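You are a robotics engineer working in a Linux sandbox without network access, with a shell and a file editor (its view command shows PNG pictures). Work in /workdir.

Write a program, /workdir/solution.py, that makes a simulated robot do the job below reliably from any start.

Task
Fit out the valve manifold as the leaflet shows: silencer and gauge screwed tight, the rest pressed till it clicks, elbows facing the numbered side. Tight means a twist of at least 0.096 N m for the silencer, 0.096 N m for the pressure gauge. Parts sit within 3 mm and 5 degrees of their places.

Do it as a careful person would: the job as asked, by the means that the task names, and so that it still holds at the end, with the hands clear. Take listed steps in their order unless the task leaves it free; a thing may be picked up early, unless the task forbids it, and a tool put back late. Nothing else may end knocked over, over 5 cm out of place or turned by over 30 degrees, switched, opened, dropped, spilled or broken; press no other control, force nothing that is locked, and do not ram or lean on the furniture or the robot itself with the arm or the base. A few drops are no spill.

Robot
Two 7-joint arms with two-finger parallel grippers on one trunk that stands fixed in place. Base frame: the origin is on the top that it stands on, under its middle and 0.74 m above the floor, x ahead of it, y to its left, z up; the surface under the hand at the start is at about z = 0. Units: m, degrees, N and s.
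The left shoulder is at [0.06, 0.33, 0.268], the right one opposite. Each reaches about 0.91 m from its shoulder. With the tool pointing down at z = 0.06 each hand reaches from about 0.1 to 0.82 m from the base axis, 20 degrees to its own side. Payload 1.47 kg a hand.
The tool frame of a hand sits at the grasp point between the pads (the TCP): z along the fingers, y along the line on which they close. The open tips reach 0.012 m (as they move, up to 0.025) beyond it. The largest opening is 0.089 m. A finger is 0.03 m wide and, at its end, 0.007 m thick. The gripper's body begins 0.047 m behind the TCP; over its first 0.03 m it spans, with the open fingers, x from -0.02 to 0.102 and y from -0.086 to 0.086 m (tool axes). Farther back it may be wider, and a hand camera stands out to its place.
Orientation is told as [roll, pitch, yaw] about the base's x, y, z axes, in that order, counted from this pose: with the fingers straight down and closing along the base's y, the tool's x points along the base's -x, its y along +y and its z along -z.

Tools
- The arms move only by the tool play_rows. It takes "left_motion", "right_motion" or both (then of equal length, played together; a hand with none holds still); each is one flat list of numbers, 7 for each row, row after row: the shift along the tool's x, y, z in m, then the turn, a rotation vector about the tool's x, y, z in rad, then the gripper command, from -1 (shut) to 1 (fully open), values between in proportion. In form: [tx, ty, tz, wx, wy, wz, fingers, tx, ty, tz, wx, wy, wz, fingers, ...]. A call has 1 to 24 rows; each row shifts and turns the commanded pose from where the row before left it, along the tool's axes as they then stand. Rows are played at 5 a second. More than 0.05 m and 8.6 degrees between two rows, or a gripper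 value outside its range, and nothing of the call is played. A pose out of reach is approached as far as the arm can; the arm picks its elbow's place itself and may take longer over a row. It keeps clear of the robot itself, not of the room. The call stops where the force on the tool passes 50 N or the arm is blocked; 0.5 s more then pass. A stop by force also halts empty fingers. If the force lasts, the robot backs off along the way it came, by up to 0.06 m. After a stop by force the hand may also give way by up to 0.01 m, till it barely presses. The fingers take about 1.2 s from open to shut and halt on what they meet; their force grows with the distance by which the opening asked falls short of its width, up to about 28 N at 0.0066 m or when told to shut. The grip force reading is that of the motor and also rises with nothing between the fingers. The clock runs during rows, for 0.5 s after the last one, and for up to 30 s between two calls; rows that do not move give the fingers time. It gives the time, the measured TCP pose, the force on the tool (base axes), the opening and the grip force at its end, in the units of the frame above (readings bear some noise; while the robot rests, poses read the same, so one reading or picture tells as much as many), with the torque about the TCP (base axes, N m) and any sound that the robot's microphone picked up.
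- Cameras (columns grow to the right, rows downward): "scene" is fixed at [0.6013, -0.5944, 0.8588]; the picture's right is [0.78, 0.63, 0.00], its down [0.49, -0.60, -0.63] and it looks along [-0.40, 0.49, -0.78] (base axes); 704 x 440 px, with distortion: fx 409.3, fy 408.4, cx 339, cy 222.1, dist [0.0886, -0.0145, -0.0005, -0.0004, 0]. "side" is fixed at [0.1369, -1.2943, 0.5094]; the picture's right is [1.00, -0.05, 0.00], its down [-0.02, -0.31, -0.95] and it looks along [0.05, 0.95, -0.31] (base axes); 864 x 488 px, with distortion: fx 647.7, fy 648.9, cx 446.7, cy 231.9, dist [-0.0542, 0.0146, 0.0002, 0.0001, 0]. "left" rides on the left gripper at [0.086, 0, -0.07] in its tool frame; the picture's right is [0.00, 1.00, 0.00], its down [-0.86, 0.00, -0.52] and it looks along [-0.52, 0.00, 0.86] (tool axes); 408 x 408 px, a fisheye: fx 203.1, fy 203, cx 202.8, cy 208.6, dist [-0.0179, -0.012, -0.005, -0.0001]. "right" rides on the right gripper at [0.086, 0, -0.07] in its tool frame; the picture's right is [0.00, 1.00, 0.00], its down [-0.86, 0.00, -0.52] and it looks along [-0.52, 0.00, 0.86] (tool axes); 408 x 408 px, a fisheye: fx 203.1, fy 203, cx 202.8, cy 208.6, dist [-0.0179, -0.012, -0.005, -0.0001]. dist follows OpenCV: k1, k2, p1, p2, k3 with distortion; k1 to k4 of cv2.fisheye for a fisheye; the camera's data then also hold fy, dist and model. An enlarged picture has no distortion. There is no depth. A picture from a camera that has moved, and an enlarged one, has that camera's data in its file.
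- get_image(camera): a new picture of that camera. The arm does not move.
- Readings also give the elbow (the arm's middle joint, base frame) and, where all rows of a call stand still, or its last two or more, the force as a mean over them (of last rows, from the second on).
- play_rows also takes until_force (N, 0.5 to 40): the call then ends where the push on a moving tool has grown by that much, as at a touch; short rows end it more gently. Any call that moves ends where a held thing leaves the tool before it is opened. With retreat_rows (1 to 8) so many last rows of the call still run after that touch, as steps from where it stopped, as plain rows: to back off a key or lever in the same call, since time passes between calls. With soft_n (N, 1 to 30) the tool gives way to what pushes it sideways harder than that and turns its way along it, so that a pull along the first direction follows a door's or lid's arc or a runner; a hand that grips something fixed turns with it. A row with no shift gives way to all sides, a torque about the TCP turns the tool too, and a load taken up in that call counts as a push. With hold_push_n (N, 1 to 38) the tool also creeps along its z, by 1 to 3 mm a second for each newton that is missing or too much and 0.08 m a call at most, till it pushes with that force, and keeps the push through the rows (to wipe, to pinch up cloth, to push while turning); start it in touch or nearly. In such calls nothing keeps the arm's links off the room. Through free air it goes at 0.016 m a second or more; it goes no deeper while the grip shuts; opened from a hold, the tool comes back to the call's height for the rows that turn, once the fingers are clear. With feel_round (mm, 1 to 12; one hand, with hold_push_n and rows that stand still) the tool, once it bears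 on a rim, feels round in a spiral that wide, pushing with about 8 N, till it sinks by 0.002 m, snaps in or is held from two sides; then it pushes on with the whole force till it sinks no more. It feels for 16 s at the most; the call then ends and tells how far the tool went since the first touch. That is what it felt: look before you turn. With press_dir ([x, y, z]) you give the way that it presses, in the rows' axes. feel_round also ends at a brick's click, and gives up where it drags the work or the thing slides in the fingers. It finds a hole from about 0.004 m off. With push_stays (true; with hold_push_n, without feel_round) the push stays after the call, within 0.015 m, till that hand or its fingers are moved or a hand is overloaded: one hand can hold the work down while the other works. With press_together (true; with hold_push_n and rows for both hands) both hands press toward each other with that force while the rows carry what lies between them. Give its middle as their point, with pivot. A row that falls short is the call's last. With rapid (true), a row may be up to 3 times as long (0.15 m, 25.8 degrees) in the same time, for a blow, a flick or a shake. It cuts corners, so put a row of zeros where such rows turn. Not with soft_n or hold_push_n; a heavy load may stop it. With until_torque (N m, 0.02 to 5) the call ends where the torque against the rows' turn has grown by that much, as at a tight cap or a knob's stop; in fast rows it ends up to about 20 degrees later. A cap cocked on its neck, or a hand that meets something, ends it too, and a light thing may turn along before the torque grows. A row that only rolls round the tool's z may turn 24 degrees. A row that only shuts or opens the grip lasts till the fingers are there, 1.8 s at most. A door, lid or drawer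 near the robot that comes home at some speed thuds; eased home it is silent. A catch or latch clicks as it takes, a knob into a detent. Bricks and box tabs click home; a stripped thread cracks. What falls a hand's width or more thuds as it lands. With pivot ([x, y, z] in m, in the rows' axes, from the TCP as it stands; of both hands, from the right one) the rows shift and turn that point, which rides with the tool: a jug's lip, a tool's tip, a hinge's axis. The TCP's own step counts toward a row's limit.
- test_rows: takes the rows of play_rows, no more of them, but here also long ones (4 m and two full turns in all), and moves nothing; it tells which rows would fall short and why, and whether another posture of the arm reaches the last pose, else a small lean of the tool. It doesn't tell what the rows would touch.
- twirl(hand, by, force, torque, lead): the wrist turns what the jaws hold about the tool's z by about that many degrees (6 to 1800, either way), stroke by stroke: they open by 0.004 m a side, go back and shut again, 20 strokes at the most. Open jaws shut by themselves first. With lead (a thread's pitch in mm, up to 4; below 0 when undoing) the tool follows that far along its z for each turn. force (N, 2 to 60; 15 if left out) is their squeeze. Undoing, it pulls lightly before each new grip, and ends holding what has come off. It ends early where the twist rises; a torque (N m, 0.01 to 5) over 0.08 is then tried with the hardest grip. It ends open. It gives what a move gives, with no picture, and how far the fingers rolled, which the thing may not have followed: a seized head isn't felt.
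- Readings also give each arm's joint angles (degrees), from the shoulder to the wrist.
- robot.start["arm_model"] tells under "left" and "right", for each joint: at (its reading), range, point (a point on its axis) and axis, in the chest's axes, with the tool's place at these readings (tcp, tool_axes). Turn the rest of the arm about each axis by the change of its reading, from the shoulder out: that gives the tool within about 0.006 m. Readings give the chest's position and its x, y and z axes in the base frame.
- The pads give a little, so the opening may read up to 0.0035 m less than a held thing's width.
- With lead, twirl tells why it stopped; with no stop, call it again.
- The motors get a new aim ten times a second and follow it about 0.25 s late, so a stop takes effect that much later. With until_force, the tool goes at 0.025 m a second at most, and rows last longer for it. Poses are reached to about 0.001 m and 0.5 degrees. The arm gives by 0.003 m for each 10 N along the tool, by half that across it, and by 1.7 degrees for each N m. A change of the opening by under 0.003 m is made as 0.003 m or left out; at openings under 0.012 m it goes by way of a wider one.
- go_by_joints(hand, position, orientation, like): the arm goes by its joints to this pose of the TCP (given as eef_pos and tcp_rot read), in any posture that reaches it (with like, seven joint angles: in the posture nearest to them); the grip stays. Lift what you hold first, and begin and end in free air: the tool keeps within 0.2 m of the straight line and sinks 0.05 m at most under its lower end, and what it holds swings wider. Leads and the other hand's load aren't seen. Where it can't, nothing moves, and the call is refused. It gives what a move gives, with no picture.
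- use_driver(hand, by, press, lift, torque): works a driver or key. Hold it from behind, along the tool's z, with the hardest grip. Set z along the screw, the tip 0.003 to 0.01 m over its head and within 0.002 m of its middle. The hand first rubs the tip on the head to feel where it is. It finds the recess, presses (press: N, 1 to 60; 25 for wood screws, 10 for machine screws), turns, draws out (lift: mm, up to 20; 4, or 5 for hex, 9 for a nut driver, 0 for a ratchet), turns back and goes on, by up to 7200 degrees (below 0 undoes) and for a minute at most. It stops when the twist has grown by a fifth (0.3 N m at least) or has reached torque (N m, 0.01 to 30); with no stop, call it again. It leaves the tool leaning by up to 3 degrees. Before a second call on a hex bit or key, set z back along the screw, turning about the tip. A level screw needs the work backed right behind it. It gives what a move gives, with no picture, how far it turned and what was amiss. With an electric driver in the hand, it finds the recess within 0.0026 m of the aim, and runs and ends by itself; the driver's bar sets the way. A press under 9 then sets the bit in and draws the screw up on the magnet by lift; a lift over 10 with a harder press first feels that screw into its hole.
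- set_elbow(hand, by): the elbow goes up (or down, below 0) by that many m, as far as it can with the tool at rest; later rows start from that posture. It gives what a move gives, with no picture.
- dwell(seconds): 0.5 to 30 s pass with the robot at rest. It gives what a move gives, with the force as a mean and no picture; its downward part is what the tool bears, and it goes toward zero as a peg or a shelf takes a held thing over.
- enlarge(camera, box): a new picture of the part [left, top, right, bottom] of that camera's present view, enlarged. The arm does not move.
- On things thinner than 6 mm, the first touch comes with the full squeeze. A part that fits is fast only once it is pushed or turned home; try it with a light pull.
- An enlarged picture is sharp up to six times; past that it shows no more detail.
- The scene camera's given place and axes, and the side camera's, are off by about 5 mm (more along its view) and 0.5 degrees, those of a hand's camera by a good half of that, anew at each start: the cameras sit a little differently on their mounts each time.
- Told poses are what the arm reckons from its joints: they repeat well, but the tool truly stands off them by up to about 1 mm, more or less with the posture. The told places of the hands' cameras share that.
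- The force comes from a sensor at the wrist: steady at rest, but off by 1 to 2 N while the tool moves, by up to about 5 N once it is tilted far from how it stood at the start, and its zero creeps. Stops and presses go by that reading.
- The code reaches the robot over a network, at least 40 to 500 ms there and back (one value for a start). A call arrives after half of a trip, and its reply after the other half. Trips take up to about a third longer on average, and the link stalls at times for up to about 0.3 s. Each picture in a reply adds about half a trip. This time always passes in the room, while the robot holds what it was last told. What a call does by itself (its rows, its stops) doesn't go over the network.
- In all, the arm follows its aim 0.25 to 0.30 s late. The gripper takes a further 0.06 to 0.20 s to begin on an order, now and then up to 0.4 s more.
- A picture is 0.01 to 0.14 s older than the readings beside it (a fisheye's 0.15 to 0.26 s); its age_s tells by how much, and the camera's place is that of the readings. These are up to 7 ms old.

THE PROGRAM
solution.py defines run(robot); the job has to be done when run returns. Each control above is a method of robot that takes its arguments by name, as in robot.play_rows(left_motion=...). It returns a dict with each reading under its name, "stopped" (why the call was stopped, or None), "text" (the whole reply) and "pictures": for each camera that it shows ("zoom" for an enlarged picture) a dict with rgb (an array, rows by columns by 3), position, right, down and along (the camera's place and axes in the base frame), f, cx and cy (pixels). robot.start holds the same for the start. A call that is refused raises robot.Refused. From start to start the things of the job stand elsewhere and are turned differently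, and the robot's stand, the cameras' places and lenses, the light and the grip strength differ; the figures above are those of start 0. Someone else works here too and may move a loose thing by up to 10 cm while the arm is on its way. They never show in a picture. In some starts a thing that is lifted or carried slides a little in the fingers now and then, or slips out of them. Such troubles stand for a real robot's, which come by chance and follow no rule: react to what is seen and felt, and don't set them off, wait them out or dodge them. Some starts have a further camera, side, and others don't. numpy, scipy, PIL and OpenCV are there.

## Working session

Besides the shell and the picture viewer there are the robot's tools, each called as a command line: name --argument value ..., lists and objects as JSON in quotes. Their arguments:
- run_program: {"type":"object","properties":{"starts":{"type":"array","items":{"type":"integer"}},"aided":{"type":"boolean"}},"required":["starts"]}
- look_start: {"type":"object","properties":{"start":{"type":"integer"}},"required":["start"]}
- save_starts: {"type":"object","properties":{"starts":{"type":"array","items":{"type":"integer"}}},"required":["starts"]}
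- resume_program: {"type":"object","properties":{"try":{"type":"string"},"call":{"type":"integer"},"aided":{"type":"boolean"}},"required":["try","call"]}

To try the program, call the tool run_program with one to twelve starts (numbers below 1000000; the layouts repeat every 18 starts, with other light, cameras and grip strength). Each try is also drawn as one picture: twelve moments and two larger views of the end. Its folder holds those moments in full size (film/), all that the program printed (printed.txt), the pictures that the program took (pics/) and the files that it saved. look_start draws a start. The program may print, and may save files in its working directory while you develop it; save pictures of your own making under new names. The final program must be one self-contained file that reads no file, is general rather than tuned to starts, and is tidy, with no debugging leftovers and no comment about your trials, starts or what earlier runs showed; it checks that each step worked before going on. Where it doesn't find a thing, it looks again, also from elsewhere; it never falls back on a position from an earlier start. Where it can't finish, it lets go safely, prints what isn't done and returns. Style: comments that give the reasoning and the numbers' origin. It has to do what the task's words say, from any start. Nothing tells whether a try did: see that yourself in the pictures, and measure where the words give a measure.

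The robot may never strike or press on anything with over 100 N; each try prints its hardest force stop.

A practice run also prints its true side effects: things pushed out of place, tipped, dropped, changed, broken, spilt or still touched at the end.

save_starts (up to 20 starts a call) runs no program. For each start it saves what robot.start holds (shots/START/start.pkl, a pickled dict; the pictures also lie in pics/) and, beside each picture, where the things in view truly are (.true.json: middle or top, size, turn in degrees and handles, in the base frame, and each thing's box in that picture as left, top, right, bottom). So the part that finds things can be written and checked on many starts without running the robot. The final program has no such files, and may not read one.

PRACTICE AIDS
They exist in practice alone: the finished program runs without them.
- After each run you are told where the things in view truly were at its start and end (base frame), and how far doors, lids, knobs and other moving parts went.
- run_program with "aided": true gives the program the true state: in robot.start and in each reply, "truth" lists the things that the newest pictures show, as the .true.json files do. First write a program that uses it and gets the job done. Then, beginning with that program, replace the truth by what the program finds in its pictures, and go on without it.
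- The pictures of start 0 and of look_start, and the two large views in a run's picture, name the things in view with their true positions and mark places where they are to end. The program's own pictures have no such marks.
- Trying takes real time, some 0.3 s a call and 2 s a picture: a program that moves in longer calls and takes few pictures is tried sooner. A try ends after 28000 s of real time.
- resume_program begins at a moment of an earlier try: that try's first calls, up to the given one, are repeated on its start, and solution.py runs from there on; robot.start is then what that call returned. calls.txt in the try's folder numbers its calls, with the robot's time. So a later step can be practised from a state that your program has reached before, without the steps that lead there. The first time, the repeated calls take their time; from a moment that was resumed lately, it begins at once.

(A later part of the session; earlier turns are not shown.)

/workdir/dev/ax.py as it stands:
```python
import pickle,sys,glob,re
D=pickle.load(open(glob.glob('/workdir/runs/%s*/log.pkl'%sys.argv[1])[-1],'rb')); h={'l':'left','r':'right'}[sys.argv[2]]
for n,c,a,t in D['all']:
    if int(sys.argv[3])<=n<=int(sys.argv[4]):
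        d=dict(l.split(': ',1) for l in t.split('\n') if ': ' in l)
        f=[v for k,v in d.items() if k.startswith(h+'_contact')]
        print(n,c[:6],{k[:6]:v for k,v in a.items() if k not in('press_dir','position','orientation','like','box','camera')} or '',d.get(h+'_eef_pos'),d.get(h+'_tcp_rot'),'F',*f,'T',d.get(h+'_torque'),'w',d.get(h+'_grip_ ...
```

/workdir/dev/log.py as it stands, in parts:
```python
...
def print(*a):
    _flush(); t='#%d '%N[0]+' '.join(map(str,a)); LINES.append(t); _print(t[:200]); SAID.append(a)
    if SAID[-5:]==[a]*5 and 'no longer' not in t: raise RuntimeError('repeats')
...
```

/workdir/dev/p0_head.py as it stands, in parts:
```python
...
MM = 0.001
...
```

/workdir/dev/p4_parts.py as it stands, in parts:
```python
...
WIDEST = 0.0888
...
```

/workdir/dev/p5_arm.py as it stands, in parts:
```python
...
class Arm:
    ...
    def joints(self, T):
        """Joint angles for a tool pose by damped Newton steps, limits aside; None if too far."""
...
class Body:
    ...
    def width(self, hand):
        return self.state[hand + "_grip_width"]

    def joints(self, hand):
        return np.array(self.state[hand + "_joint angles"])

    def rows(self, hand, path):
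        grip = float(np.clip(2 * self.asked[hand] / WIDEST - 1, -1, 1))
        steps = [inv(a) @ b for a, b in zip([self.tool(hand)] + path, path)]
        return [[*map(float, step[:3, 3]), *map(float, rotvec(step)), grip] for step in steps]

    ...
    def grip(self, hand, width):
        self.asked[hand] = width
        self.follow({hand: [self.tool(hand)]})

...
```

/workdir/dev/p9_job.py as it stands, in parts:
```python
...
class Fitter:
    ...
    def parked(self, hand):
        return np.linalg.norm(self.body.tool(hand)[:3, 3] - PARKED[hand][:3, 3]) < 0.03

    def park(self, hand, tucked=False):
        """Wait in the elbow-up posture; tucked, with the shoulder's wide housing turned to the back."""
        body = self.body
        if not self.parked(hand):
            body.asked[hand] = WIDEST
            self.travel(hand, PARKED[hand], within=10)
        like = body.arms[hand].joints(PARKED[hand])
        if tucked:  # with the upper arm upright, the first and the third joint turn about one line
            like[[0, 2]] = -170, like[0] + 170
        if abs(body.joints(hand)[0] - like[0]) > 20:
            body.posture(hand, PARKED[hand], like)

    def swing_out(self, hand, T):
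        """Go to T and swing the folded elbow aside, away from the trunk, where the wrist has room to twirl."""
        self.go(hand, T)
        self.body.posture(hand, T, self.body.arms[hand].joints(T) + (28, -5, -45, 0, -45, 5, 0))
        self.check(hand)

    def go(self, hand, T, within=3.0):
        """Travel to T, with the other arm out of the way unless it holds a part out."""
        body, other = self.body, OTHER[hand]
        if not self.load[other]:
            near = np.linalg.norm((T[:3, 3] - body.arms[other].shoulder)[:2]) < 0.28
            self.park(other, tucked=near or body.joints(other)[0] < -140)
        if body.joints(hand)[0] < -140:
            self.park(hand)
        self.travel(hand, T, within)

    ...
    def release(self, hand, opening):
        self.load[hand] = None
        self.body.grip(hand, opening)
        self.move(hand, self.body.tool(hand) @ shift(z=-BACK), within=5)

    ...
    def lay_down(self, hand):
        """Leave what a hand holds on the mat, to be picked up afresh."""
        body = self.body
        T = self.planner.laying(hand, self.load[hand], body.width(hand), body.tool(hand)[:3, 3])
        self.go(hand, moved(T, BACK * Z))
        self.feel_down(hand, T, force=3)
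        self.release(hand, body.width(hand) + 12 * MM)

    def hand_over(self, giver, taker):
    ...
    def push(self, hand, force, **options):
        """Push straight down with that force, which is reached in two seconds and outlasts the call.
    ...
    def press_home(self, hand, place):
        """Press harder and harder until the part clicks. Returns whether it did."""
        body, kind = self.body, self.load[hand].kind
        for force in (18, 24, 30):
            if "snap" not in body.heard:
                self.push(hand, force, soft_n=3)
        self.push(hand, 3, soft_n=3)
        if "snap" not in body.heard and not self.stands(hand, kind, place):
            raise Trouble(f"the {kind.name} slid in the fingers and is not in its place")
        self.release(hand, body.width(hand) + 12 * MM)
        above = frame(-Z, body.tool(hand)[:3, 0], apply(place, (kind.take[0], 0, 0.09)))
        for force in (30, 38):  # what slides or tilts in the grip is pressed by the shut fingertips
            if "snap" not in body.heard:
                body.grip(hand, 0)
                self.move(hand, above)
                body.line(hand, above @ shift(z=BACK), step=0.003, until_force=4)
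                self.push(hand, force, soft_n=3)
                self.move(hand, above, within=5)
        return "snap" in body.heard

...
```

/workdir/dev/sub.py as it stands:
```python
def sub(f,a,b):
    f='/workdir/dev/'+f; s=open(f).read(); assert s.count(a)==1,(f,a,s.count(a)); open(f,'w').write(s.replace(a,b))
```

```bash
cd /workdir; for s in 92 98 123; do echo == $s; cat runs/032_start$s/trace.txt | cut -c1-600; done
```

```text
== 92
#29 SURVEY red0.8 blu0.7 blu0.7 gre0.5 sto0.8 bla0.6 elb0.4 gau0.5 elb0.5 elb0.6 elb0.6 sil0.6 elb0.5 #34 look l blu 399.9,194.2,9.6 0.69 w72.5/72.0 pass 0.96 -0.7,0.1,-0.8 1d held 0.84 -1.5,0.0,0.3 0d #63 seat 0.0,0.4 8:5.8 18:2.6 [#69 snap] 24:-1.1 3:-1.1 ok r t=165
#76 look l red 293.2,195.8,9.6 0.72 w72.0/72.0 pass 0.91 -1.0,0.0,-1.6 5d held 0.83 -2.2,-0.0,-4.2 7d
#102 red valve at station 2: the red valve sits askew in the fingers
#131 SURVEY blu0.6 red0.6 sto0.8 gre0.8 bla0.6 elb0.4 gau0.5 elb0.6 elb0.6 sil0.7 elb0.6 elb0.6 #133 look r red 452.0,0.1,22.9 0.55 #137 look l red 452.8,0.5,22.9 0.54 w19.9/20.0 held 0.89 -0.9,0.1,-0.8 0d #144 seat 0.4,0.8 8:5.8 18:2.5 [#149 snap] 24:-1.4 3:-1.4 ok l t=359
#155 look l blu 415.6,101.5,9.8 0.58 w45.9/46.2 ASIDE [#162 the held thing left the tool]
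#162 blue valve at station 3: the blue valve is no longer in the left hand
#186 SURVEY gre0.6 blu0.8 sto0.8 bla0.6 elb0.3 sto0.3 elb0.5 gau0.5 elb0.6 elb0.7 elb0.5 sil0.6 elb0.6 #190 look l blu 410.8,113.8,9.7 0.77 w45.9/46.1 ASIDE [#196 the held thing left the tool]
#196 blue valve at station 3: the blue valve is no longer in the left hand
#220 SURVEY blu0.7 gre0.5 bla0.3 sto0.8 bla0.6 sto0.2 elb0.4 elb0.5 gau0.6 sil0.6 elb0.7 elb0.6 elb0.5 #225 look l blu 423.3,118.0,9.6 0.72 w72.5/72.0 pass 0.92 -0.8,0.1,-0.9 1d held 0.77 -1.0,-0.0,-0.2 0d #249 seat -0.1,0.5 8:5.9 18:2.2 [#255 snap] 24:-1.4 3:-1.3 ok r t=624
#261 look r gre 190.3,254.8,9.8 0.59 w45.9/46.2 ASIDE #275 look r gre 199.2,260.6,9.7 0.70 w72.0/72.0 pass 0.83 -0.5,-0.0,-1.6 3d held 0.76 -1.8,0.3,-1.3 1d #299 seat 0.3,0.3 8:6.3 10F:2.1 18:1.9 24:1.7 30:1.0 3:1.0 STANDS True [#315 snap] 30:- ok l t=762
#324 look l bla None #326 look l bla 320.0,403.8,8.9 0.63
#330 blanking plate at station 4: the blanking plate is no longer in the left hand
#354 SURVEY bla0.5 sto0.8 elb0.4 gau0.5 elb0.4 sil0.7 elb0.5 elb0.6 elb0.2 elb0.6 elb0.6 #358 look l bla 333.7,341.0,9.0 0.67 w19.9/20.0 [#368 the held thing left the tool]
#368 blanking plate at station 4: the blanking plate is no longer in the left hand
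#396 SURVEY bla0.5 bla0.3 sto0.8 elb0.2 sto0.4 gau0.6 elb0.5 elb0.6 sil0.5 elb0.5 elb0.5 #403 look r bla None #407 look l bla 471.0,22.7,9.8 0.45 w73.9/74.4 ASIDE #421 look l bla 460.0,20.1,9.7 0.57 w72.0/72.0 pass 1.00 -1.2,-1.2,-0.8 3d held 0.74 0.1,-0.0,-1.0 2d #446 seat 0.2,0.3 8:5.8 [#451 snap] 18:-1.0 3:-0.9 ok r t=1094
#456 look r elb 419.3,-537.9,7.1 0.47 w8.1/8.0 pass 0.78 0.3,0.6,-0.9 1d held 0.77 0.2,0.2,-0.2 1d #476 seat 0.7,0.7 8:13.5 10F:1.2 18:1.0 [#483 snap] 24:-0.3 3:-0.3 ok l t=1166
#491 look r elb 454.6,-379.1,7.0 0.50 w8.1/8.0 pass 0.72 0.5,-0.4,-1.4 1d held 0.70 0.0,0.2,0.2 1d #514 seat 0.5,0.7 8:1.0 18:0.7 [#520 snap] 24:-0.3 [#521 pop] 3:1.0 ok l t=1248
#528 look r elb 243.2,-559.4,7.0 0.53 w8.1/8.0 pass 0.75 0.3,0.3,-0.6 1d held 0.76 -0.3,0.2,-0.2 0d #552 seat 0.4,0.9 8:13.3 10F:1.1 18:0.9 [#559 snap] 24:-0.0 [#560 pop] 3:-0.1 [#561 snap] ok l t=1337
#566 look l elb 238.9,-273.7,7.0 0.59 w42.0/42.0 ASIDE #584 look l elb 159.4,-199.3,7.0 0.51 w8.1/8.0 pass 0.69 0.2,0.2,0.7 1d held 0.75 0.2,0.1,-0.5 1d #612 seat 0.3,0.2 8:1.4 18:1.4 [#618 snap] 24:0.1 [#619 pop] 3:-0.0 [#620 snap] ok r t=1470
#623 look r sto 410.8,-95.3,7.4 0.76 w33.9/34.0 ASIDE #635 look r sto 441.8,-99.8,7.4 0.72 w8.1/8.0 pass 0.88 -0.1,-0.3,-0.6 0d held 0.80 -1.6,0.2,0.1 1d #656 seat 0.6,0.7 8:0.7 18:0.5 [#661 snap] 24:-1.4 3:-1.4 ok l t=1562
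#668 look r sil 395.1,-436.1,9.6 0.90 w44.0/43.8 ASIDE #681 look r sil 459.8,-439.0,9.7 0.62 w19.6/18.5 pass 0.70 -0.0,-1.4,-0.0 6d held 0.71 0.5,0.4,-0.2 0d #709 seat 1.8,1.1 8:3.7 3:3.7 [#716 the twist at the wrist rose to the torque asked for 1069.0] ok l t=1749
#724 look r gau 357.7,-551.6,19.7 0.64 w39.2/40.0 held 0.59 -0.1,-0.1,-1.2 2d #734 seat -0.1,1.0 8:4.1 3:4.1 [#742 1030.0] [#743 the twist at the wrist rose to the torque asked for 30.0] ok r t=1899
#750 All parts are fitted.
#750 cpu 209
== 98
#29 SURVEY red0.7 blu0.7 blu0.7 gre0.8 elb0.5 bla0.5 elb0.5 gau0.2 sil0.9 sto0.7 gau0.5 elb0.5 elb0.6 #34 look l blu 410.7,196.2,9.6 0.67 w72.0/72.0 pass 0.92 -1.1,-1.4,-0.8 1d held 0.86 -2.2,0.0,-0.9 0d #61 seat -1.2,-0.2 8:4.7 18:2.6 [#66 snap] 24:-1.1 3:-1.3 ok r t=166
#73 look r red 259.0,220.6,9.6 0.67 w72.0/72.0 pass 0.67 -0.5,-0.3,-1.5 4d held 0.78 -2.2,0.1,-2.0 1d #95 seat -0.7,-0.2 8:6.3 10F:4.4 18:2.7 [#102 snap] 24:-1.0 3:-1.0 ok l t=257
#107 look l blu 364.0,335.8,9.6 0.69 w72.4/72.0 pass 0.80 -0.7,-1.9,-0.8 3d held 0.84 -3.0,0.0,-1.6 1d #134 seat -0.7,-0.4 8:4.4 18:2.0 [#140 snap] 24:-1.6 3:-1.6 ok r t=339
#146 look r gre 440.1,-33.6,9.8 0.64 w46.0/46.3 ASIDE #165 look l gre 440.5,80.8,9.7 0.72 w72.0/72.0 pass 0.94 -1.2,-0.6,-0.5 1d held 0.78 -2.4,-0.0,-1.6 1d #190 seat -0.8,-0.3 8:3.6 18:1.3 [#194 snap] 24:-1.7 3:-1.7 ok r t=465
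#201 look l bla 521.0,421.4,8.9 0.67 w19.9/20.0 held 0.82 -1.6,-0.0,-1.3 0d #211 seat -1.2,0.0 8:5.7 [#214 snap] 18:-0.9 3:-0.9 ok l t=509
#220 look l elb 169.6,-365.7,7.0 0.41 w28.9/29.9 ASIDE #233 look l elb 158.2,-199.7,7.0 0.47 w8.0/8.0 pass 0.61 -0.1,-0.2,1.5 0d held 0.70 0.1,-0.1,-1.6 1d #260 seat -0.9,-0.3 8:12.4 10F:1.7 18:1.2 [#266 snap] 24:0.2 3:0.2 ok r t=634
#271 look r elb 201.4,-55.1,7.0 0.47 w8.0/8.0 pass 0.44 -0.1,0.6,0.5 4d held 0.71 -1.7,-0.1,-1.3 0d #290 seat -1.0,-0.5 8:1.5 18:1.3 [#294 snap] 24:0.3 [#295 pop] 3:1.4 ok l t=700
#300 look r elb 427.5,-200.2,7.0 0.49 [#306 the held thing left the tool]
#306 elbow in port 3: the elbow is no longer in the right hand
#332 SURVEY elb0.3 elb0.1 elb0.2 elb0.3 gau0.1 sil1.0 sto0.7 gau0.5 elb0.5 elb0.5 #335 look r elb 436.2,-191.0,7.1 0.47 w8.0/8.0 pass 0.36 0.1,2.3,-1.1 6d held 0.74 -0.3,-0.3,-1.7 1d #360 seat -0.8,-0.5 8:2.0 18:1.8 [#366 snap] 24:0.4 3:0.4 ok l t=875
#375 look r elb 475.0,-434.0,7.0 0.60 w28.9/28.8 ASIDE #390 look r elb 459.3,-439.2,7.0 0.51 w8.0/8.0 pass 0.83 0.4,-1.0,-0.9 1d held 0.78 -0.3,-0.0,-1.2 0d #413 seat -0.6,-0.8 8:13.9 10F:1.7 18:1.3 [#420 snap] 24:-0.2 3:-0.2 ok l t=1027
#425 look l sto 223.0,-303.1,7.4 0.76 w8.0/8.0 pass 0.78 -0.8,-1.2,-0.7 0d [#451 the held thing left the tool thud]
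#451 stopper in port 4: the stopper is no longer in the right hand
#475 SURVEY sto0.8 gau0.2 sil0.9 gau0.6 #479 look l sto 429.2,23.5,7.4 0.73 w8.0/8.0 pass 0.77 -0.7,-0.7,-0.7 0d held 0.79 -0.4,0.1,-0.0 0d #506 seat -0.6,-0.5 8:1.6 18:1.1 [#512 snap] 24:-3.0 3:-3.2 ok r t=1231
#518 look r sil 338.3,-287.6,9.6 0.79 w44.1/43.8 ASIDE #536 look r sil 458.6,-439.7,9.7 0.63 w19.6/18.5 pass 0.86 -0.3,1.2,-0.7 2d held 0.89 -0.4,-0.2,-0.5 1d #564 seat -0.4,-0.4 8:4.8 3:4.8 [#572 the twist at the wrist rose to the torque asked for 1083.0] ok l t=1416
#580 look r gau 292.9,-559.2,19.6 0.57 w40.1/40.0 held 0.58 -0.6,-0.0,-0.6 2d #593 seat -0.5,-0.2 8:7.6 10F:4.3 3:4.3 [#604 1020.0] [#605 the twist at the wrist rose to the torque asked for 40.0] ok r t=1581
#611 All parts are fitted.
#611 cpu 180
== 123
#27 SURVEY blu0.7 red0.8 gre0.7 blu0.8 bla0.5 elb0.6 gau0.7 sil0.9 sto0.6 elb0.4 elb0.7 elb0.5 #31 look l blu 282.7,128.3,9.6 0.74 w71.9/72.0 pass 0.84 -0.0,-0.8,-1.6 1d held 0.81 -0.1,0.1,-0.7 0d #56 seat -0.5,-0.0 8:4.9 18:2.5 [#62 snap] 24:-1.2 3:-1.3 ok r t=147
#67 look r red 395.5,-139.1,9.6 0.82 w71.9/72.0 pass 0.95 -0.8,-1.0,-1.5 1d held 0.87 -1.4,0.0,-0.9 0d #91 seat -0.4,-0.8 8:6.7 10F:3.3 18:1.3 [#98 snap] 24:0.7 3:0.7 ok l t=226
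#103 look l blu 358.7,245.5,9.7 0.77 w71.9/72.0 pass 0.86 -0.1,-0.1,-1.9 1d held 0.79 -0.1,0.0,-0.9 1d #128 seat -0.0,-0.5 8:5.2 18:2.8 [#134 snap] 24:-1.0 3:-1.0 ok r t=300
#139 look r gre 494.2,53.8,9.7 0.85 w71.9/72.0 pass 0.83 -0.9,-0.5,-1.1 0d held 0.80 -0.4,0.0,-0.8 1d #164 seat -0.3,-0.7 8:5.6 18:3.2 [#170 snap] 24:-0.9 3:-0.8 ok l t=371
#176 look l bla 241.4,14.7,8.9 0.66 w20.1/20.0 held 0.77 -0.0,-0.1,-1.1 0d #185 seat -0.9,0.4 8:0.8 [#189 snap] 18:-0.6 3:-0.5 ok l t=411
#199 look r elb 54.5,-507.8,7.0 0.54 w28.8/28.8 ASIDE #215 look r elb 419.9,-318.9,7.0 0.57 w8.1/8.0 pass 0.75 0.3,-0.5,0.3 1d held 0.77 -0.6,-0.0,-1.0 1d #239 seat -0.3,-0.2 8:1.9 18:1.7 [#245 snap] 24:0.7 3:0.6 ok l t=527
#253 look r elb 339.4,-295.0,7.0 0.68 w41.8/42.0 ASIDE #266 look r elb 380.6,-301.1,7.0 0.53 w8.1/8.0 pass 0.66 0.2,-0.3,0.1 1d held 0.70 -0.1,-0.1,-0.7 0d #287 seat -0.9,-1.0 8:14.8 10F:1.9 18:1.5 [#294 snap] 24:0.3 3:0.4 ok l t=631
#302 look r elb 306.0,-726.7,7.1 0.55 w8.1/8.0 pass 0.71 0.3,-0.9,-0.2 0d held 0.70 -0.5,-0.1,-0.3 0d #326 seat -2.0,-1.4 8:15.1 10F:1.8 18:1.5 [#333 snap] 24:0.3 3:0.3 ok l t=716
#342 look r elb 191.8,-420.9,7.1 0.38 #348 look l elb 193.1,-419.7,7.1 0.36
#354 elbow in port 5: the elbow is no longer in the left hand
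#380 SURVEY elb0.4 elb0.1 gau0.4 elb0.4 gau0.7 elb0.5 sil0.9 elb0.3 elb0.3 sto0.6 elb0.5 #386 look l elb 192.8,-430.5,7.0 0.49 [#387 row 3 (row 3: the arm would meet the robot's body; short by 0.005 m and 1.0 degrees)] w41.8/42.0 ASIDE #406 look r elb 378.7,-299.9,7.0 0.57 w8.1/8.0 pass 0.72 0.2,-1.3,-0.4 1d held 0.73 0.6,0.0,-1.2 1d #429 seat -0.3,-0.8 8:2.1 18:1.8 [#435 snap] 24:0.3 3:0.3 ok l t=975
#445 look r sto 146.7,-593.4,7.4 0.73 w8.1/8.0 pass 0.85 -0.3,-0.9,-0.9 1d held 0.80 -0.9,0.1,-0.0 1d #471 seat -0.3,-0.8 8:2.0 18:1.7 [#477 snap] 24:-3.0 3:-3.0 ok l t=1067
#487 look r sil 374.9,-408.0,9.7 0.86 w19.5/16.8 ASIDE #507 look l sil 400.0,-280.0,9.7 0.66 w19.5/18.5 pass 0.87 0.0,0.7,-0.5 2d
#534 silencer in the right-hand hole: go_by_joints was refused: it found no way there; nothing moved
[#535 thud]
#535 silencer in the right-hand hole: the silencer is no longer in the right hand
#559 SURVEY gau0.7 sil0.8 gau0.2 #563 look r sil 291.5,-381.8,41.6 0.83 w44.0/43.8 ASIDE #585 look l sil 379.3,-261.1,9.7 0.68 w19.5/18.5 pass 0.89 -0.2,-0.3,-0.2 2d held 0.83 -0.1,-0.1,-0.3 1d #612 seat 0.4,-0.4 8:5.5 3:5.5 [#618 ] [#619 120.0] [#620 ] [#621 120.0] [#622 ] [#623 120.0] [#624 ] [#625 120.0] [#626 ] [#627 120.0] [#628 ] [#629 120.0] [#630 ] [#631 120.0] [#632 ] [#633 120.0] [#634 ] [#635 120.0] [#636 ] [#637 the twist at the wrist rose to the torque asked for 62.0] ok r t=1563
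#641 look r gau 367.4,-471.1,16.3 0.71 w39.1/39.6 ASIDE #657 look r gau 400.9,-416.1,19.7 0.42 w39.1/40.0 pass 0.86 0.0,-0.2,0.7 0d held 0.55 -1.2,-0.1,-0.7 2d #680 seat -0.2,-0.4 8:4.9 3:4.9 [#688 the twist at the wrist rose to the torque asked for 1058.0] ok l t=1735
#694 All parts are fitted.
#694 cpu 157
```

```bash
cd /workdir/dev; python3 ax.py 032_start92 l 517 525; python3 ax.py 032_start92 l 298 318; python3 - <<'E'
import pickle
D=pickle.load(open('/workdir/runs/032_start92/log.pkl','rb'))
for n,c,a,t in D['all']:
    if n in (520,521): print(n,c,a,t,'\n')
E
```

```text
517 play_r  [0.2513, -0.0257, 0.086] [0.0, -0.4, -179.8] F [1.1, 0.5, 1.0] T [-0.07, 0.14, 0.0] w 0.014   
518 play_r {'hold_p': 8} [0.2512, -0.0254, 0.0684] [-0.1, -0.4, -179.7] F [0.3, 2.6, 5.9] T [-0.03, 0.13, 0.01] w 0.014   
519 play_r {'hold_p': 18, 'soft_n': 3} [0.2511, -0.0252, 0.0681] [0.2, -0.1, -179.8] F [-0.1, 1.3, 17.1] T [-0.03, 0.12, 0.0] w 0.014   
520 play_r {'hold_p': 24, 'soft_n': 3} [0.2508, -0.0248, 0.0671] [0.2, -0.6, -179.6] F [1.2, 1.9, 22.1] T [-0.03, 0.21, 0.01] w 0.014 snap  
521 play_r {'hold_p': 3, 'soft_n': 3} [0.2511, -0.0243, 0.0684] [-0.1, -0.8, -179.7] F [0.5, -0.1, 5.5] T [-0.08, 0.08, 0.0] w 0.014 pop  
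522 play_r  [0.2511, -0.0244, 0.0684] [-0.2, -0.9, -179.7] F [1.0, 0.3, 1.1] T [-0.04, 0.13, 0.0] w 0.026   
523 play_r  [0.2515, -0.0236, 0.1265] [-0.1, -0.8, -179.6] F [1.0, 0.4, 1.1] T [-0.06, 0.13, -0.01] w 0.026   
524 play_r  [0.3363, 0.7349, 0.2996] [0.1, 0.3, 89.8] F [1.0, 0.3, 1.2] T [-0.05, 0.12, 0.0] w 0.0885   
525 go_by_ {'hand': 'left'} [0.3353, 0.7348, 0.2995] [0.1, 0.2, 89.9] F [1.0, 0.5, 1.1] T [-0.08, 0.13, -0.01] w 0.0885   
298 play_r  [0.3079, -0.1603, 0.094] [0.0, -0.2, 180.0] F [0.0, 0.5, -0.4] T [-0.06, 0.01, 0.0] w 0.0199   
299 enlarg  None None F T None w None   
300 play_r  [0.3099, -0.1607, 0.0786] [-0.2, -1.1, 179.9] F [-0.1, 0.4, -0.6] T [-0.06, -0.01, 0.01] w 0.0199   
301 play_r  [0.3099, -0.1598, 0.0757] [-0.8, -1.2, 179.4] F [0.3, 0.8, -0.6] T [-0.1, 0.06, 0.0] w 0.0199   
302 play_r  [0.3102, -0.1608, 0.0779] [-0.3, -1.2, 179.9] F [0.3, 0.5, -0.8] T [-0.05, 0.06, 0.01] w 0.0199   
303 play_r {'hold_p': 8} [0.3096, -0.1612, 0.0734] [-0.5, -0.8, -180.0] F [-3.2, 4.3, 6.8] T [0.06, -0.09, 0.11] w 0.0199   
304 play_r {'hold_p': 10, 'feel_r': 4} [0.3097, -0.1596, 0.0692] [0.3, -0.7, -178.2] F [2.5, 0.2, 6.6] T [-0.01, 0.05, -1.03] w 0.0204   
305 play_r {'hold_p': 18, 'soft_n': 3} [0.3097, -0.1597, 0.069] [0.1, -0.6, -178.2] F [0.4, 3.2, 18.3] T [0.06, -0.02, -1.0] w 0.0204   
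306 play_r {'hold_p': 24, 'soft_n': 3} [0.3096, -0.1596, 0.0688] [0.4, -0.5, -178.1] F [-0.3, 2.8, 22.7] T [0.07, -0.07, -0.97] w 0.0204   
307 play_r {'hold_p': 30, 'soft_n': 3} [0.3093, -0.1596, 0.068] [0.7, -0.2, -178.0] F [0.8, 1.9, 27.7] T [0.04, -0.1, -0.91] w 0.0204   
308 play_r {'hold_p': 3, 'soft_n': 3} [0.3092, -0.1594, 0.068] [0.9, -0.2, -177.9] F [2.3, -3.2, 1.0] T [-0.06, 0.03, -0.79] w 0.0204   
309 enlarg  None None F T None w None   
310 play_r  [0.3091, -0.1593, 0.0679] [0.8, -0.1, -178.7] F [0.5, 0.5, 0.2] T [-0.05, 0.06, 0.0] w 0.0325   
311 play_r  [0.3101, -0.1562, 0.1264] [0.9, -0.6, -176.2] F [0.2, 0.2, 0.3] T [-0.01, 0.02, 0.01] w 0.0325   
312 play_r  [0.3099, -0.1564, 0.1262] [0.8, -0.6, -176.2] F [0.4, 0.4, 0.0] T [-0.03, 0.06, 0.0] w 0.0   
313 play_r  [0.3077, -0.1608, 0.1217] [0.1, 0.1, -176.2] F [0.7, 0.3, 0.1] T [-0.03, 0.1, 0.01] w 0.0   
314 play_r {'until_': 4} [0.3071, -0.1604, 0.0877] [0.1, 0.1, -176.1] F [0.1, 0.8, 0.8] T [-0.06, -0.01, 0.0] w 0.0  ['stopped in row 14 (left hand): the force on the tool changed by as much as was asked; the '] 
315 play_r {'hold_p': 30, 'soft_n': 3} [0.3077, -0.1611, 0.0845] [-0.1, 0.6, -176.3] F [-0.9, 6.5, 28.0] T [0.12, 0.34, -0.03] w 0.0 snap  
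316 play_r  [0.3042, -0.1557, 0.104] [-0.6, 0.0, -175.8] F [0.6, 0.3, -0.1] T [-0.03, 0.09, 0.0] w 0.0   
317 play_r  [0.3077, -0.16, 0.1216] [-0.1, -0.5, -176.3] F [0.4, 0.6, 0.0] T [-0.07, 0.05, 0.0] w 0.0   
318 play_r  [0.323, 0.0014, 0.1316] [0.0, -0.4, -81.1] F [0.2, 0.6, 0.2] T [-0.07, 0.03, 0.0] w 0.0888   
520 play_rows {'hold_push_n': 24, 'press_dir': [0.0017453283658983086, -0.003490646098658944, 0.9999923845803573], 'soft_n': 3} t: 1242.3
left_eef_pos: [0.2508, -0.0248, 0.0671]
left_tcp_rot: [0.2, -0.6, -179.6]
left_contact_force: [1.2, 1.9, 22.1]
left_mean force: [0.38, 2.81, 23.0]
left_torque: [-0.03, 0.21, 0.01]
left_grip_width: 0.014
left_grasp_force: 26.2
left_joint angles: [-6.4, 10.9, 66.7, 141.9, -16.5, 35.1, 73.9]
left_elbow: [0.141, 0.2909, 0.552]
right_eef_pos: [0.3352, -0.7349, 0.3011]
right_tcp_rot: [0.1, -0.2, -90.1]
right_contact_force: [0.4, 0.4, 0.6]
right_mean force: [0.47, 0.52, 0.64]
right_torque: [-0.07, 0.07, 0.01]
right_grip_width: 0.0885
right_grasp_force: 0.0
right_joint angles: [-46.8, 1.8, -9.1, 102.9, 0.3, 75.1, -145.9]
right_elbow: [0.096, -0.3801, 0.5589]
left joints allow a turn about the tool's z of: [280.0, -110.0]
chest position: [-0.0, 0.0001, 0.268]
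chest axes: [[1.0, 0.0, 0.0002], [0.0, 1.0, 0.0], [-0.0002, 0.0, 1.0]]
heard: snap 

521 play_rows {'hold_push_n': 3, 'press_dir': [0.010471784116245792, -0.003490460020591859, 0.9999390773573493], 'soft_n': 3} t: 1245.4
left_eef_pos: [0.2511, -0.0243, 0.0684]
left_tcp_rot: [-0.1, -0.8, -179.7]
left_contact_force: [0.5, -0.1, 5.5]
left_mean force: [1.95, -1.41, 4.91]
left_torque: [-0.08, 0.08, 0.0]
left_grip_width: 0.014
left_grasp_force: 26.4
left_joint angles: [-6.3, 10.7, 66.7, 141.6, -15.9, 35.7, 73.4]
left_elbow: [0.1402, 0.2903, 0.5519]
right_eef_pos: [0.3353, -0.7348, 0.3011]
right_tcp_rot: [0.1, -0.2, -90.1]
right_contact_force: [0.5, 0.5, 0.6]
right_mean force: [0.47, 0.52, 0.67]
right_torque: [-0.08, 0.07, 0.0]
right_grip_width: 0.0885
right_grasp_force: 0.1
right_joint angles: [-46.8, 1.8, -9.1, 102.9, 0.3, 75.1, -145.9]
right_elbow: [0.096, -0.3801, 0.5589]
left joints allow a turn about the tool's z of: [280.0, -110.0]
chest position: [-0.0, 0.0001, 0.268]
chest axes: [[1.0, 0.0, 0.0], [0.0, 1.0, 0.0], [0.0, 0.0, 1.0]]
heard: pop 
```

```bash
cd /workdir/dev; python3 ax.py 032_start123 r 510 537 q; python3 ax.py 032_start123 r 585 616 q
```

```text
510 play_r  [0.3342, -0.7345, 0.3015] [-0.1, -0.1, -90.3] F [-0.3, 0.5, 0.8] T [-0.08, -0.06, 0.01] w 0.0887   [-66.1, 1.7, 10.4, 102.9, -0.4, 75.3, -145.2]
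511 play_r  [0.3342, -0.7345, 0.3015] [-0.1, -0.1, -90.3] F [-0.4, 0.6, 0.7] T [-0.09, -0.08, 0.0] w 0.0887   [-66.1, 1.7, 10.4, 102.9, -0.4, 75.3, -145.2]
512 play_r {'until_': 4} [0.3342, -0.7345, 0.3015] [-0.1, -0.1, -90.3] F [-0.3, 0.6, 0.8] T [-0.1, -0.06, 0.01] w 0.0887   [-66.1, 1.7, 10.4, 102.9, -0.4, 75.3, -145.2]
513 play_r  [0.3342, -0.7345, 0.3015] [-0.1, -0.1, -90.3] F [-0.4, 0.6, 0.7] T [-0.09, -0.07, 0.0] w 0.0887   [-66.1, 1.7, 10.4, 102.9, -0.4, 75.3, -145.2]
514 play_r  [0.3342, -0.7345, 0.3015] [-0.1, -0.1, -90.3] F [-0.2, 0.7, 0.7] T [-0.1, -0.05, 0.0] w 0.0887   [-66.1, 1.7, 10.4, 102.9, -0.4, 75.3, -145.2]
515 play_r  [0.3344, -0.7344, 0.3014] [-0.1, -0.1, -90.3] F [-0.3, 0.7, 0.6] T [-0.11, -0.07, 0.01] w 0.0887   [-66.0, 1.7, 10.4, 102.9, -0.5, 75.3, -145.2]
516 play_r  [0.3343, -0.7346, 0.3014] [-0.1, -0.1, -90.3] F [-0.3, 0.6, 0.6] T [-0.1, -0.05, 0.01] w 0.0887   [-66.0, 1.7, 10.4, 102.9, -0.5, 75.3, -145.2]
517 play_r  [0.3343, -0.7346, 0.3014] [-0.1, -0.1, -90.3] F [-0.4, 0.5, 0.7] T [-0.08, -0.08, 0.01] w 0.0887   [-66.0, 1.7, 10.4, 102.9, -0.4, 75.3, -145.2]
518 play_r  [0.3343, -0.7346, 0.3014] [-0.1, -0.1, -90.3] F [-0.3, 0.6, 0.6] T [-0.09, -0.06, 0.01] w 0.0887   [-66.0, 1.7, 10.4, 102.9, -0.5, 75.3, -145.2]
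519 play_r  [0.4695, -0.286, 0.2062] [-18.6, -29.0, 110.1] F [-0.4, -0.3, 0.8] T [-0.04, -0.06, -0.01] w 0.0887   [-60.3, -16.9, 47.0, 136.5, 51.9, 66.7, 33.5]
520 play_r  [0.4584, -0.0842, 0.1517] [44.9, -0.4, 0.3] F [-0.6, -0.3, 0.2] T [0.01, -0.08, -0.03] w 0.0887   [-56.0, 6.4, 74.0, 137.0, 59.6, 43.3, 150.7]
521 play_r  [0.4598, -0.0849, 0.1525] [44.9, -0.4, -0.2] F [-0.7, -0.2, 0.3] T [-0.02, -0.08, -0.03] w 0.0887   [-56.2, 5.9, 74.1, 137.0, 60.2, 43.4, 150.7]
522 enlarg  None None F T None w None   None
523 play_r  [0.4598, -0.0848, 0.1525] [44.9, -0.4, -0.2] F [-0.7, -0.2, 0.4] T [-0.03, -0.08, -0.03] w 0.0459   [-56.2, 5.9, 74.1, 137.0, 60.2, 43.4, 150.7]
524 play_r  [0.4604, -0.0601, 0.1261] [44.6, -0.3, 0.0] F [-0.2, -0.5, 0.5] T [0.0, -0.03, 0.02] w 0.0459   [-45.9, 17.1, 69.4, 136.7, 54.7, 31.4, 153.8]
525 play_r {'until_': 4} [0.4606, -0.0429, 0.1092] [44.6, -0.4, -0.1] F [-0.6, -0.2, 0.5] T [-0.04, -0.07, -0.02] w 0.0459   [-39.5, 22.3, 66.2, 136.0, 53.7, 25.5, 154.0]
526 play_r  [0.4605, -0.0431, 0.1089] [44.6, -0.4, -0.1] F [-0.6, -0.6, 0.6] T [-0.04, -0.02, 0.04] w 0.0161   [-39.5, 22.3, 66.2, 136.1, 53.7, 25.5, 154.0]
527 play_r  [0.4605, -0.043, 0.1089] [44.6, -0.4, -0.1] F [-0.6, -0.3, 0.5] T [-0.04, -0.07, -0.02] w 0.0161   [-39.5, 22.3, 66.1, 136.0, 53.7, 25.5, 154.0]
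528 play_r  [0.4604, -0.0429, 0.1088] [44.6, -0.4, -0.1] F [-0.6, -0.1, 0.4] T [-0.04, -0.07, -0.02] w 0.0161   [-39.5, 22.4, 66.1, 136.0, 53.7, 25.5, 154.0]
529 play_r  [0.4602, -0.0427, 0.1086] [44.6, -0.4, -0.1] F [-0.6, -0.1, 0.4] T [-0.05, -0.08, -0.02] w 0.0161   [-39.4, 22.4, 66.1, 136.0, 53.7, 25.4, 154.0]
530 play_r  [0.4601, -0.0425, 0.1087] [44.6, -0.4, 0.0] F [-0.7, 0.0, 0.4] T [-0.05, -0.09, -0.03] w 0.0161   [-39.4, 22.4, 66.1, 136.0, 53.7, 25.4, 154.0]
531 go_by_ {'hand': 'left'} [0.4602, -0.0427, 0.1087] [44.6, -0.4, -0.1] F [-0.6, -0.2, 0.4] T [-0.03, -0.08, -0.02] w 0.0161   [-39.4, 22.4, 66.1, 136.0, 53.7, 25.4, 154.0]
532 play_r  [0.278, -0.3283, 0.1864] [-7.6, -1.6, 164.3] F [0.2, 0.7, 0.3] T [-0.12, 0.01, 0.01] w 0.0161   [-142.5, 67.9, 141.3, 163.3, -29.1, 77.3, 41.6]
533 play_r  [0.2485, -0.3664, 0.1961] [0.1, 0.0, 179.8] F [-0.1, 0.7, 0.1] T [-0.11, -0.04, 0.01] w 0.0161   [-144.3, 76.3, 145.3, 163.7, -33.7, 89.9, 26.7]
535 play_r  [0.3345, -0.7361, 0.2989] [-0.2, 0.2, -90.0] F [-0.3, 0.8, 0.4] T [-0.12, -0.07, 0.0] w 0.0883 thud  [-116.4, 72.9, 118.0, 96.3, -67.8, 114.6, -100.9]
536 go_by_ {'hand': 'right'} [0.3352, -0.7342, 0.3006] [-0.1, 0.0, -90.1] F [-0.5, 0.7, 0.7] T [-0.11, -0.09, 0.01] w 0.0883   [-59.6, 1.9, 4.0, 102.7, -0.3, 75.4, -145.5]
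537 play_r  [0.3352, -0.7345, 0.3003] [-0.2, 0.0, -90.0] F [-0.5, 0.7, 0.7] T [-0.12, -0.09, 0.01] w 0.0883   [-59.6, 2.0, 4.0, 102.7, -0.3, 75.5, -145.5]
585 enlarg  None None F T None w None   None
586 play_r  [0.3356, -0.7356, 0.2994] [-0.1, 0.1, -90.1] F [-0.6, 0.7, 0.9] T [-0.12, -0.09, 0.02] w 0.0887   [-43.5, 2.3, -12.6, 102.5, 0.5, 75.4, -146.1]
587 play_r  [0.3356, -0.7357, 0.2994] [-0.1, 0.1, -90.1] F [-0.6, 0.7, 0.8] T [-0.11, -0.1, 0.02] w 0.0887   [-43.5, 2.3, -12.6, 102.4, 0.5, 75.4, -146.1]
588 play_r  [0.3356, -0.7357, 0.2994] [-0.1, 0.1, -90.1] F [-0.6, 0.7, 0.8] T [-0.12, -0.11, 0.02] w 0.0887   [-43.5, 2.3, -12.6, 102.4, 0.5, 75.4, -146.1]
589 play_r  [0.3355, -0.7357, 0.2994] [-0.1, 0.1, -90.1] F [-0.5, 0.6, 0.7] T [-0.1, -0.09, 0.02] w 0.0887   [-43.5, 2.3, -12.6, 102.4, 0.5, 75.4, -146.1]
590 play_r {'until_': 4} [0.3356, -0.7357, 0.2994] [-0.1, 0.1, -90.1] F [-0.5, 0.8, 0.8] T [-0.12, -0.09, 0.03] w 0.0887   [-43.5, 2.3, -12.6, 102.4, 0.5, 75.4, -146.1]
591 play_r  [0.3355, -0.7357, 0.2994] [-0.1, 0.1, -90.1] F [-0.6, 0.6, 0.7] T [-0.1, -0.1, 0.02] w 0.0887   [-43.5, 2.3, -12.6, 102.4, 0.5, 75.4, -146.1]
592 play_r  [0.3356, -0.7357, 0.2994] [-0.1, 0.1, -90.1] F [-0.6, 0.6, 0.9] T [-0.11, -0.1, 0.02] w 0.0887   [-43.5, 2.3, -12.6, 102.4, 0.5, 75.4, -146.1]
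593 play_r  [0.3356, -0.7357, 0.2994] [-0.1, 0.1, -90.1] F [-0.6, 0.7, 0.8] T [-0.12, -0.1, 0.02] w 0.0887   [-43.5, 2.3, -12.6, 102.4, 0.5, 75.4, -146.1]
594 play_r  [0.3355, -0.7357, 0.2994] [-0.1, 0.1, -90.1] F [-0.6, 0.8, 0.7] T [-0.13, -0.1, 0.03] w 0.0887   [-43.5, 2.3, -12.6, 102.4, 0.5, 75.4, -146.1]
595 play_r  [0.4697, -0.2859, 0.206] [-17.9, -29.3, 109.3] F [-0.8, 0.1, 0.5] T [-0.06, -0.08, -0.02] w 0.0887   [-26.3, -11.7, 15.9, 137.4, 44.0, 60.2, 40.0]
596 play_r  [0.459, -0.0841, 0.1528] [44.7, 0.0, 0.3] F [-0.8, 0.1, 0.6] T [-0.09, -0.08, -0.02] w 0.0887   [-14.4, 2.3, 31.4, 136.2, 63.1, 47.6, 149.3]
597 play_r  [0.4592, -0.0852, 0.1518] [44.7, 0.0, 0.3] F [-0.8, 0.2, 0.5] T [-0.08, -0.09, -0.03] w 0.0887   [-14.5, 2.4, 31.3, 136.2, 63.1, 47.6, 149.1]
598 play_r  [0.4602, -0.0846, 0.1529] [44.2, -0.1, -0.2] F [-0.7, 0.1, 0.4] T [-0.06, -0.08, -0.02] w 0.0887   [-14.3, 2.1, 31.4, 136.2, 63.0, 47.0, 149.9]
599 enlarg  None None F T None w None   None
600 play_r  [0.4602, -0.0847, 0.1529] [44.2, -0.1, -0.2] F [-0.8, 0.1, 0.5] T [-0.08, -0.08, -0.02] w 0.0465   [-14.3, 2.1, 31.4, 136.2, 63.0, 47.0, 149.9]
601 play_r  [0.4599, -0.0604, 0.1278] [44.8, 0.1, 0.2] F [-1.1, 0.3, 0.5] T [-0.09, -0.1, -0.06] w 0.0465   [-11.8, 7.9, 33.1, 135.1, 65.6, 41.5, 147.6]
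602 play_r {'until_': 4} [0.4593, -0.0429, 0.11] [44.8, 0.3, 0.1] F [-1.0, 0.1, 0.5] T [-0.08, -0.1, -0.05] w 0.0465   [-14.2, 12.7, 38.8, 134.2, 66.5, 36.2, 146.8]
603 play_r  [0.4594, -0.0426, 0.1097] [44.5, 0.2, 0.1] F [-1.0, -0.8, 0.5] T [-0.07, -0.11, -0.04] w 0.0161   [-14.0, 12.7, 38.8, 134.2, 66.3, 35.9, 147.1]
604 play_r  [0.4594, -0.0424, 0.1098] [44.6, 0.2, 0.1] F [-1.1, 0.0, 0.5] T [-0.08, -0.11, -0.06] w 0.0161   [-14.0, 12.7, 38.8, 134.2, 66.4, 35.9, 147.1]
605 play_r  [0.4592, -0.0421, 0.1099] [44.5, 0.2, 0.1] F [-1.0, 0.0, 0.7] T [-0.09, -0.1, -0.05] w 0.0161   [-14.0, 12.7, 38.8, 134.2, 66.4, 35.9, 147.1]
606 play_r  [0.4594, -0.0424, 0.1098] [44.6, 0.2, 0.1] F [-1.0, 0.0, 0.6] T [-0.08, -0.1, -0.05] w 0.0161   [-14.0, 12.7, 38.8, 134.2, 66.4, 35.9, 147.1]
607 play_r  [0.4593, -0.0424, 0.1098] [44.5, 0.2, 0.1] F [-1.1, 0.1, 0.7] T [-0.1, -0.11, -0.06] w 0.0161   [-14.0, 12.7, 38.8, 134.2, 66.4, 35.9, 147.1]
608 play_r  [0.2788, -0.3298, 0.1869] [-7.4, -1.7, 164.5] F [-0.8, 1.0, 0.7] T [-0.17, -0.12, 0.0] w 0.0161   [-19.6, -54.0, 10.8, 164.1, 17.1, 71.6, -3.4]
609 play_r  [0.2498, -0.368, 0.1969] [-0.3, 0.2, 179.7] F [-0.3, 0.9, 0.8] T [-0.14, -0.06, 0.01] w 0.0161   [-20.0, -62.4, 7.0, 166.0, 6.7, 76.2, -18.0]
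610 go_by_ {'hand': 'right'} [0.2495, -0.3677, 0.1965] [-0.2, -0.2, -179.9] F [-0.6, 1.1, 0.8] T [-0.18, -0.11, 0.02] w 0.0161   [19.0, -67.4, -24.5, 164.9, -22.5, 81.4, 12.6]
611 play_r  [0.2497, -0.3679, 0.0957] [0.3, 0.1, 179.6] F [-0.3, 0.8, 0.8] T [-0.13, -0.05, 0.02] w 0.0161   [13.5, -59.1, -34.2, 178.4, -34.1, 60.4, 13.0]
612 enlarg  None None F T None w None   None
613 play_r  [0.2494, -0.3678, 0.0788] [-0.9, 0.8, -179.9] F [-0.5, 1.2, 0.6] T [-0.19, -0.07, 0.01] w 0.0161   [11.6, -56.1, -37.6, 180.4, -36.8, 54.9, 11.2]
614 play_r {'hold_p': 8} [0.2504, -0.3682, 0.0742] [-0.8, 1.0, -179.9] F [-1.5, 1.2, 8.7] T [-0.14, -0.09, 0.0] w 0.0161   [11.3, -54.6, -38.1, 180.7, -37.6, 52.9, 11.3]
615 play_r {'hold_p': 3, 'soft_n': 3} [0.2503, -0.3681, 0.0742] [-0.8, 1.0, -179.9] F [1.7, -0.2, 2.9] T [-0.17, -0.16, 0.0] w 0.0161   [11.2, -54.7, -38.0, 180.8, -37.7, 52.9, 11.3]
616 play_r  [0.25, -0.3683, 0.0736] [-0.6, 0.5, -179.9] F [-0.6, 0.7, 0.8] T [-0.12, -0.1, 0.02] w 0.0239   [11.6, -54.0, -37.9, 180.5, -37.5, 52.9, 11.6]
```

```bash
cd /workdir/dev; python3 - <<'E'
from sub import sub
sub('p9_job.py','''        if not self.parked(hand):
            body.asked[hand] = WIDEST
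            self.travel''','''        if not self.parked(hand):
            self.travel''')
sub('p9_job.py','''        """Go to T and swing the folded elbow aside, away from the trunk, where the wrist has room to twirl."""
        self.go(hand, T)
''','''        """Go to T and swing the folded elbow aside, away from the trunk, where the wrist has room to twirl."""
        self.park(hand)  # this sets the shoulder's angles straight, which drift on the way
        self.go(hand, T)
''')
sub('p9_job.py','''        if body.joints(hand)[0] < -140:
            self.park(hand)''','''        if self.parked(hand):
            self.park(hand)''')
sub('p9_job.py','''            if "snap" not in body.heard:
                self.push(hand, force, soft_n=3)
        self.push(hand, 3, soft_n=3)
        if "snap" not in body.heard and not''','''            if not body.clicked():
                self.push(hand, force, soft_n=3)
        if not body.clicked() and not''')
sub('p9_job.py','''        self.release(hand, body.width(hand) + 12 * MM)
        above =''','''        self.release(hand, body.width(hand) + 12 * MM)  # under the push, since a slight pull undoes a fitting
        above =''')
sub('p9_job.py','''            if "snap" not in body.heard:
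                body.grip(hand, 0)''','''            if not body.clicked():
                body.grip(hand, 0)''')
sub('p9_job.py','''        return "snap" in body.heard''','''        return body.clicked()''')
sub('p5_arm.py','''    def rows(self, hand, path):''','''    def clicked(self):
        """Whether a part has been heard to snap in, and not to pop out again."""
        return self.heard.rfind("snap") > self.heard.rfind("pop")

    def rows(self, hand, path):''')
E
grep -n "parked\|\.park(" p9_job.py; cat t_reach.py | head -40; python3 - <<'E'
import pickle,glob,re,collections
C=collections.Counter()
for f in glob.glob('/workdir/runs/0[23]*/log.pkl'):
    D=pickle.load(open(f,'rb'))
    for n,c,a,t in D.get('all',[]):
        for l in t.split('\n'):
            if l.startswith('heard'): C[l]+=1
print(C)
print(D['start']['arm_model']['right']['range'])
E
```

```text
42:    def parked(self, hand):
48:        if not self.parked(hand):
58:        self.park(hand)  # this sets the shoulder's angles straight, which drift on the way
68:            self.park(other, tucked=near or body.joints(other)[0] < -140)
69:        if self.parked(hand):
70:            self.park(hand)
193:        self.park(giver)
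359:        for hand in sorted(HANDS, key=lambda hand: (self.parked(hand), self.load[hand] is not None)):
366:            self.park(hand)
exec(open('/workdir/dev/lib.py').read())
np.set_printoptions(suppress=True,linewidth=150,precision=1)
st=L('/workdir/shots/0/start.pkl'); A={h:Arm(st,h) for h in HANDS}
print(A['right'].range.T, A['right'].points*1000)
for z in (0.025,0.07,0.10,0.15):
  for r in (0.17,0.19,0.2,0.21,0.23,0.66,0.685,0.70,0.71,0.723):
    print(z,r,A['right'].joints(tool_pose((0.06+r,-0.33,z),(0,0,180))))
t=time.time()
for k in range(50): A['right'].joints(tool_pose((0.3,-0.1,0.1),(10,20,k*7)))
print((time.time()-t)/50)
for s,h in ((1,'right'),(-1,'left')):
  for x in (0.36,0.42,0.46):
    G=frame((0,s,-1),np.array((0,-s,-1.)),(x,0,0.15)); print(h,x,A[h].joints(G),[A[OTHER[h]].joints(frame((0,-s,-1),c*X,(x,0,0.15))) for c in (1,-1)])
Counter({'heard: snap': 42, 'heard: pop': 4, 'heard: thud': 2})
[[-175.0, 175.0], [-116.0, 118.0], [-175.0, 175.0], [-3.0, 181.0], [-175.0, 175.0], [-95.0, 178.0], [-175.0, 175.0]]
```

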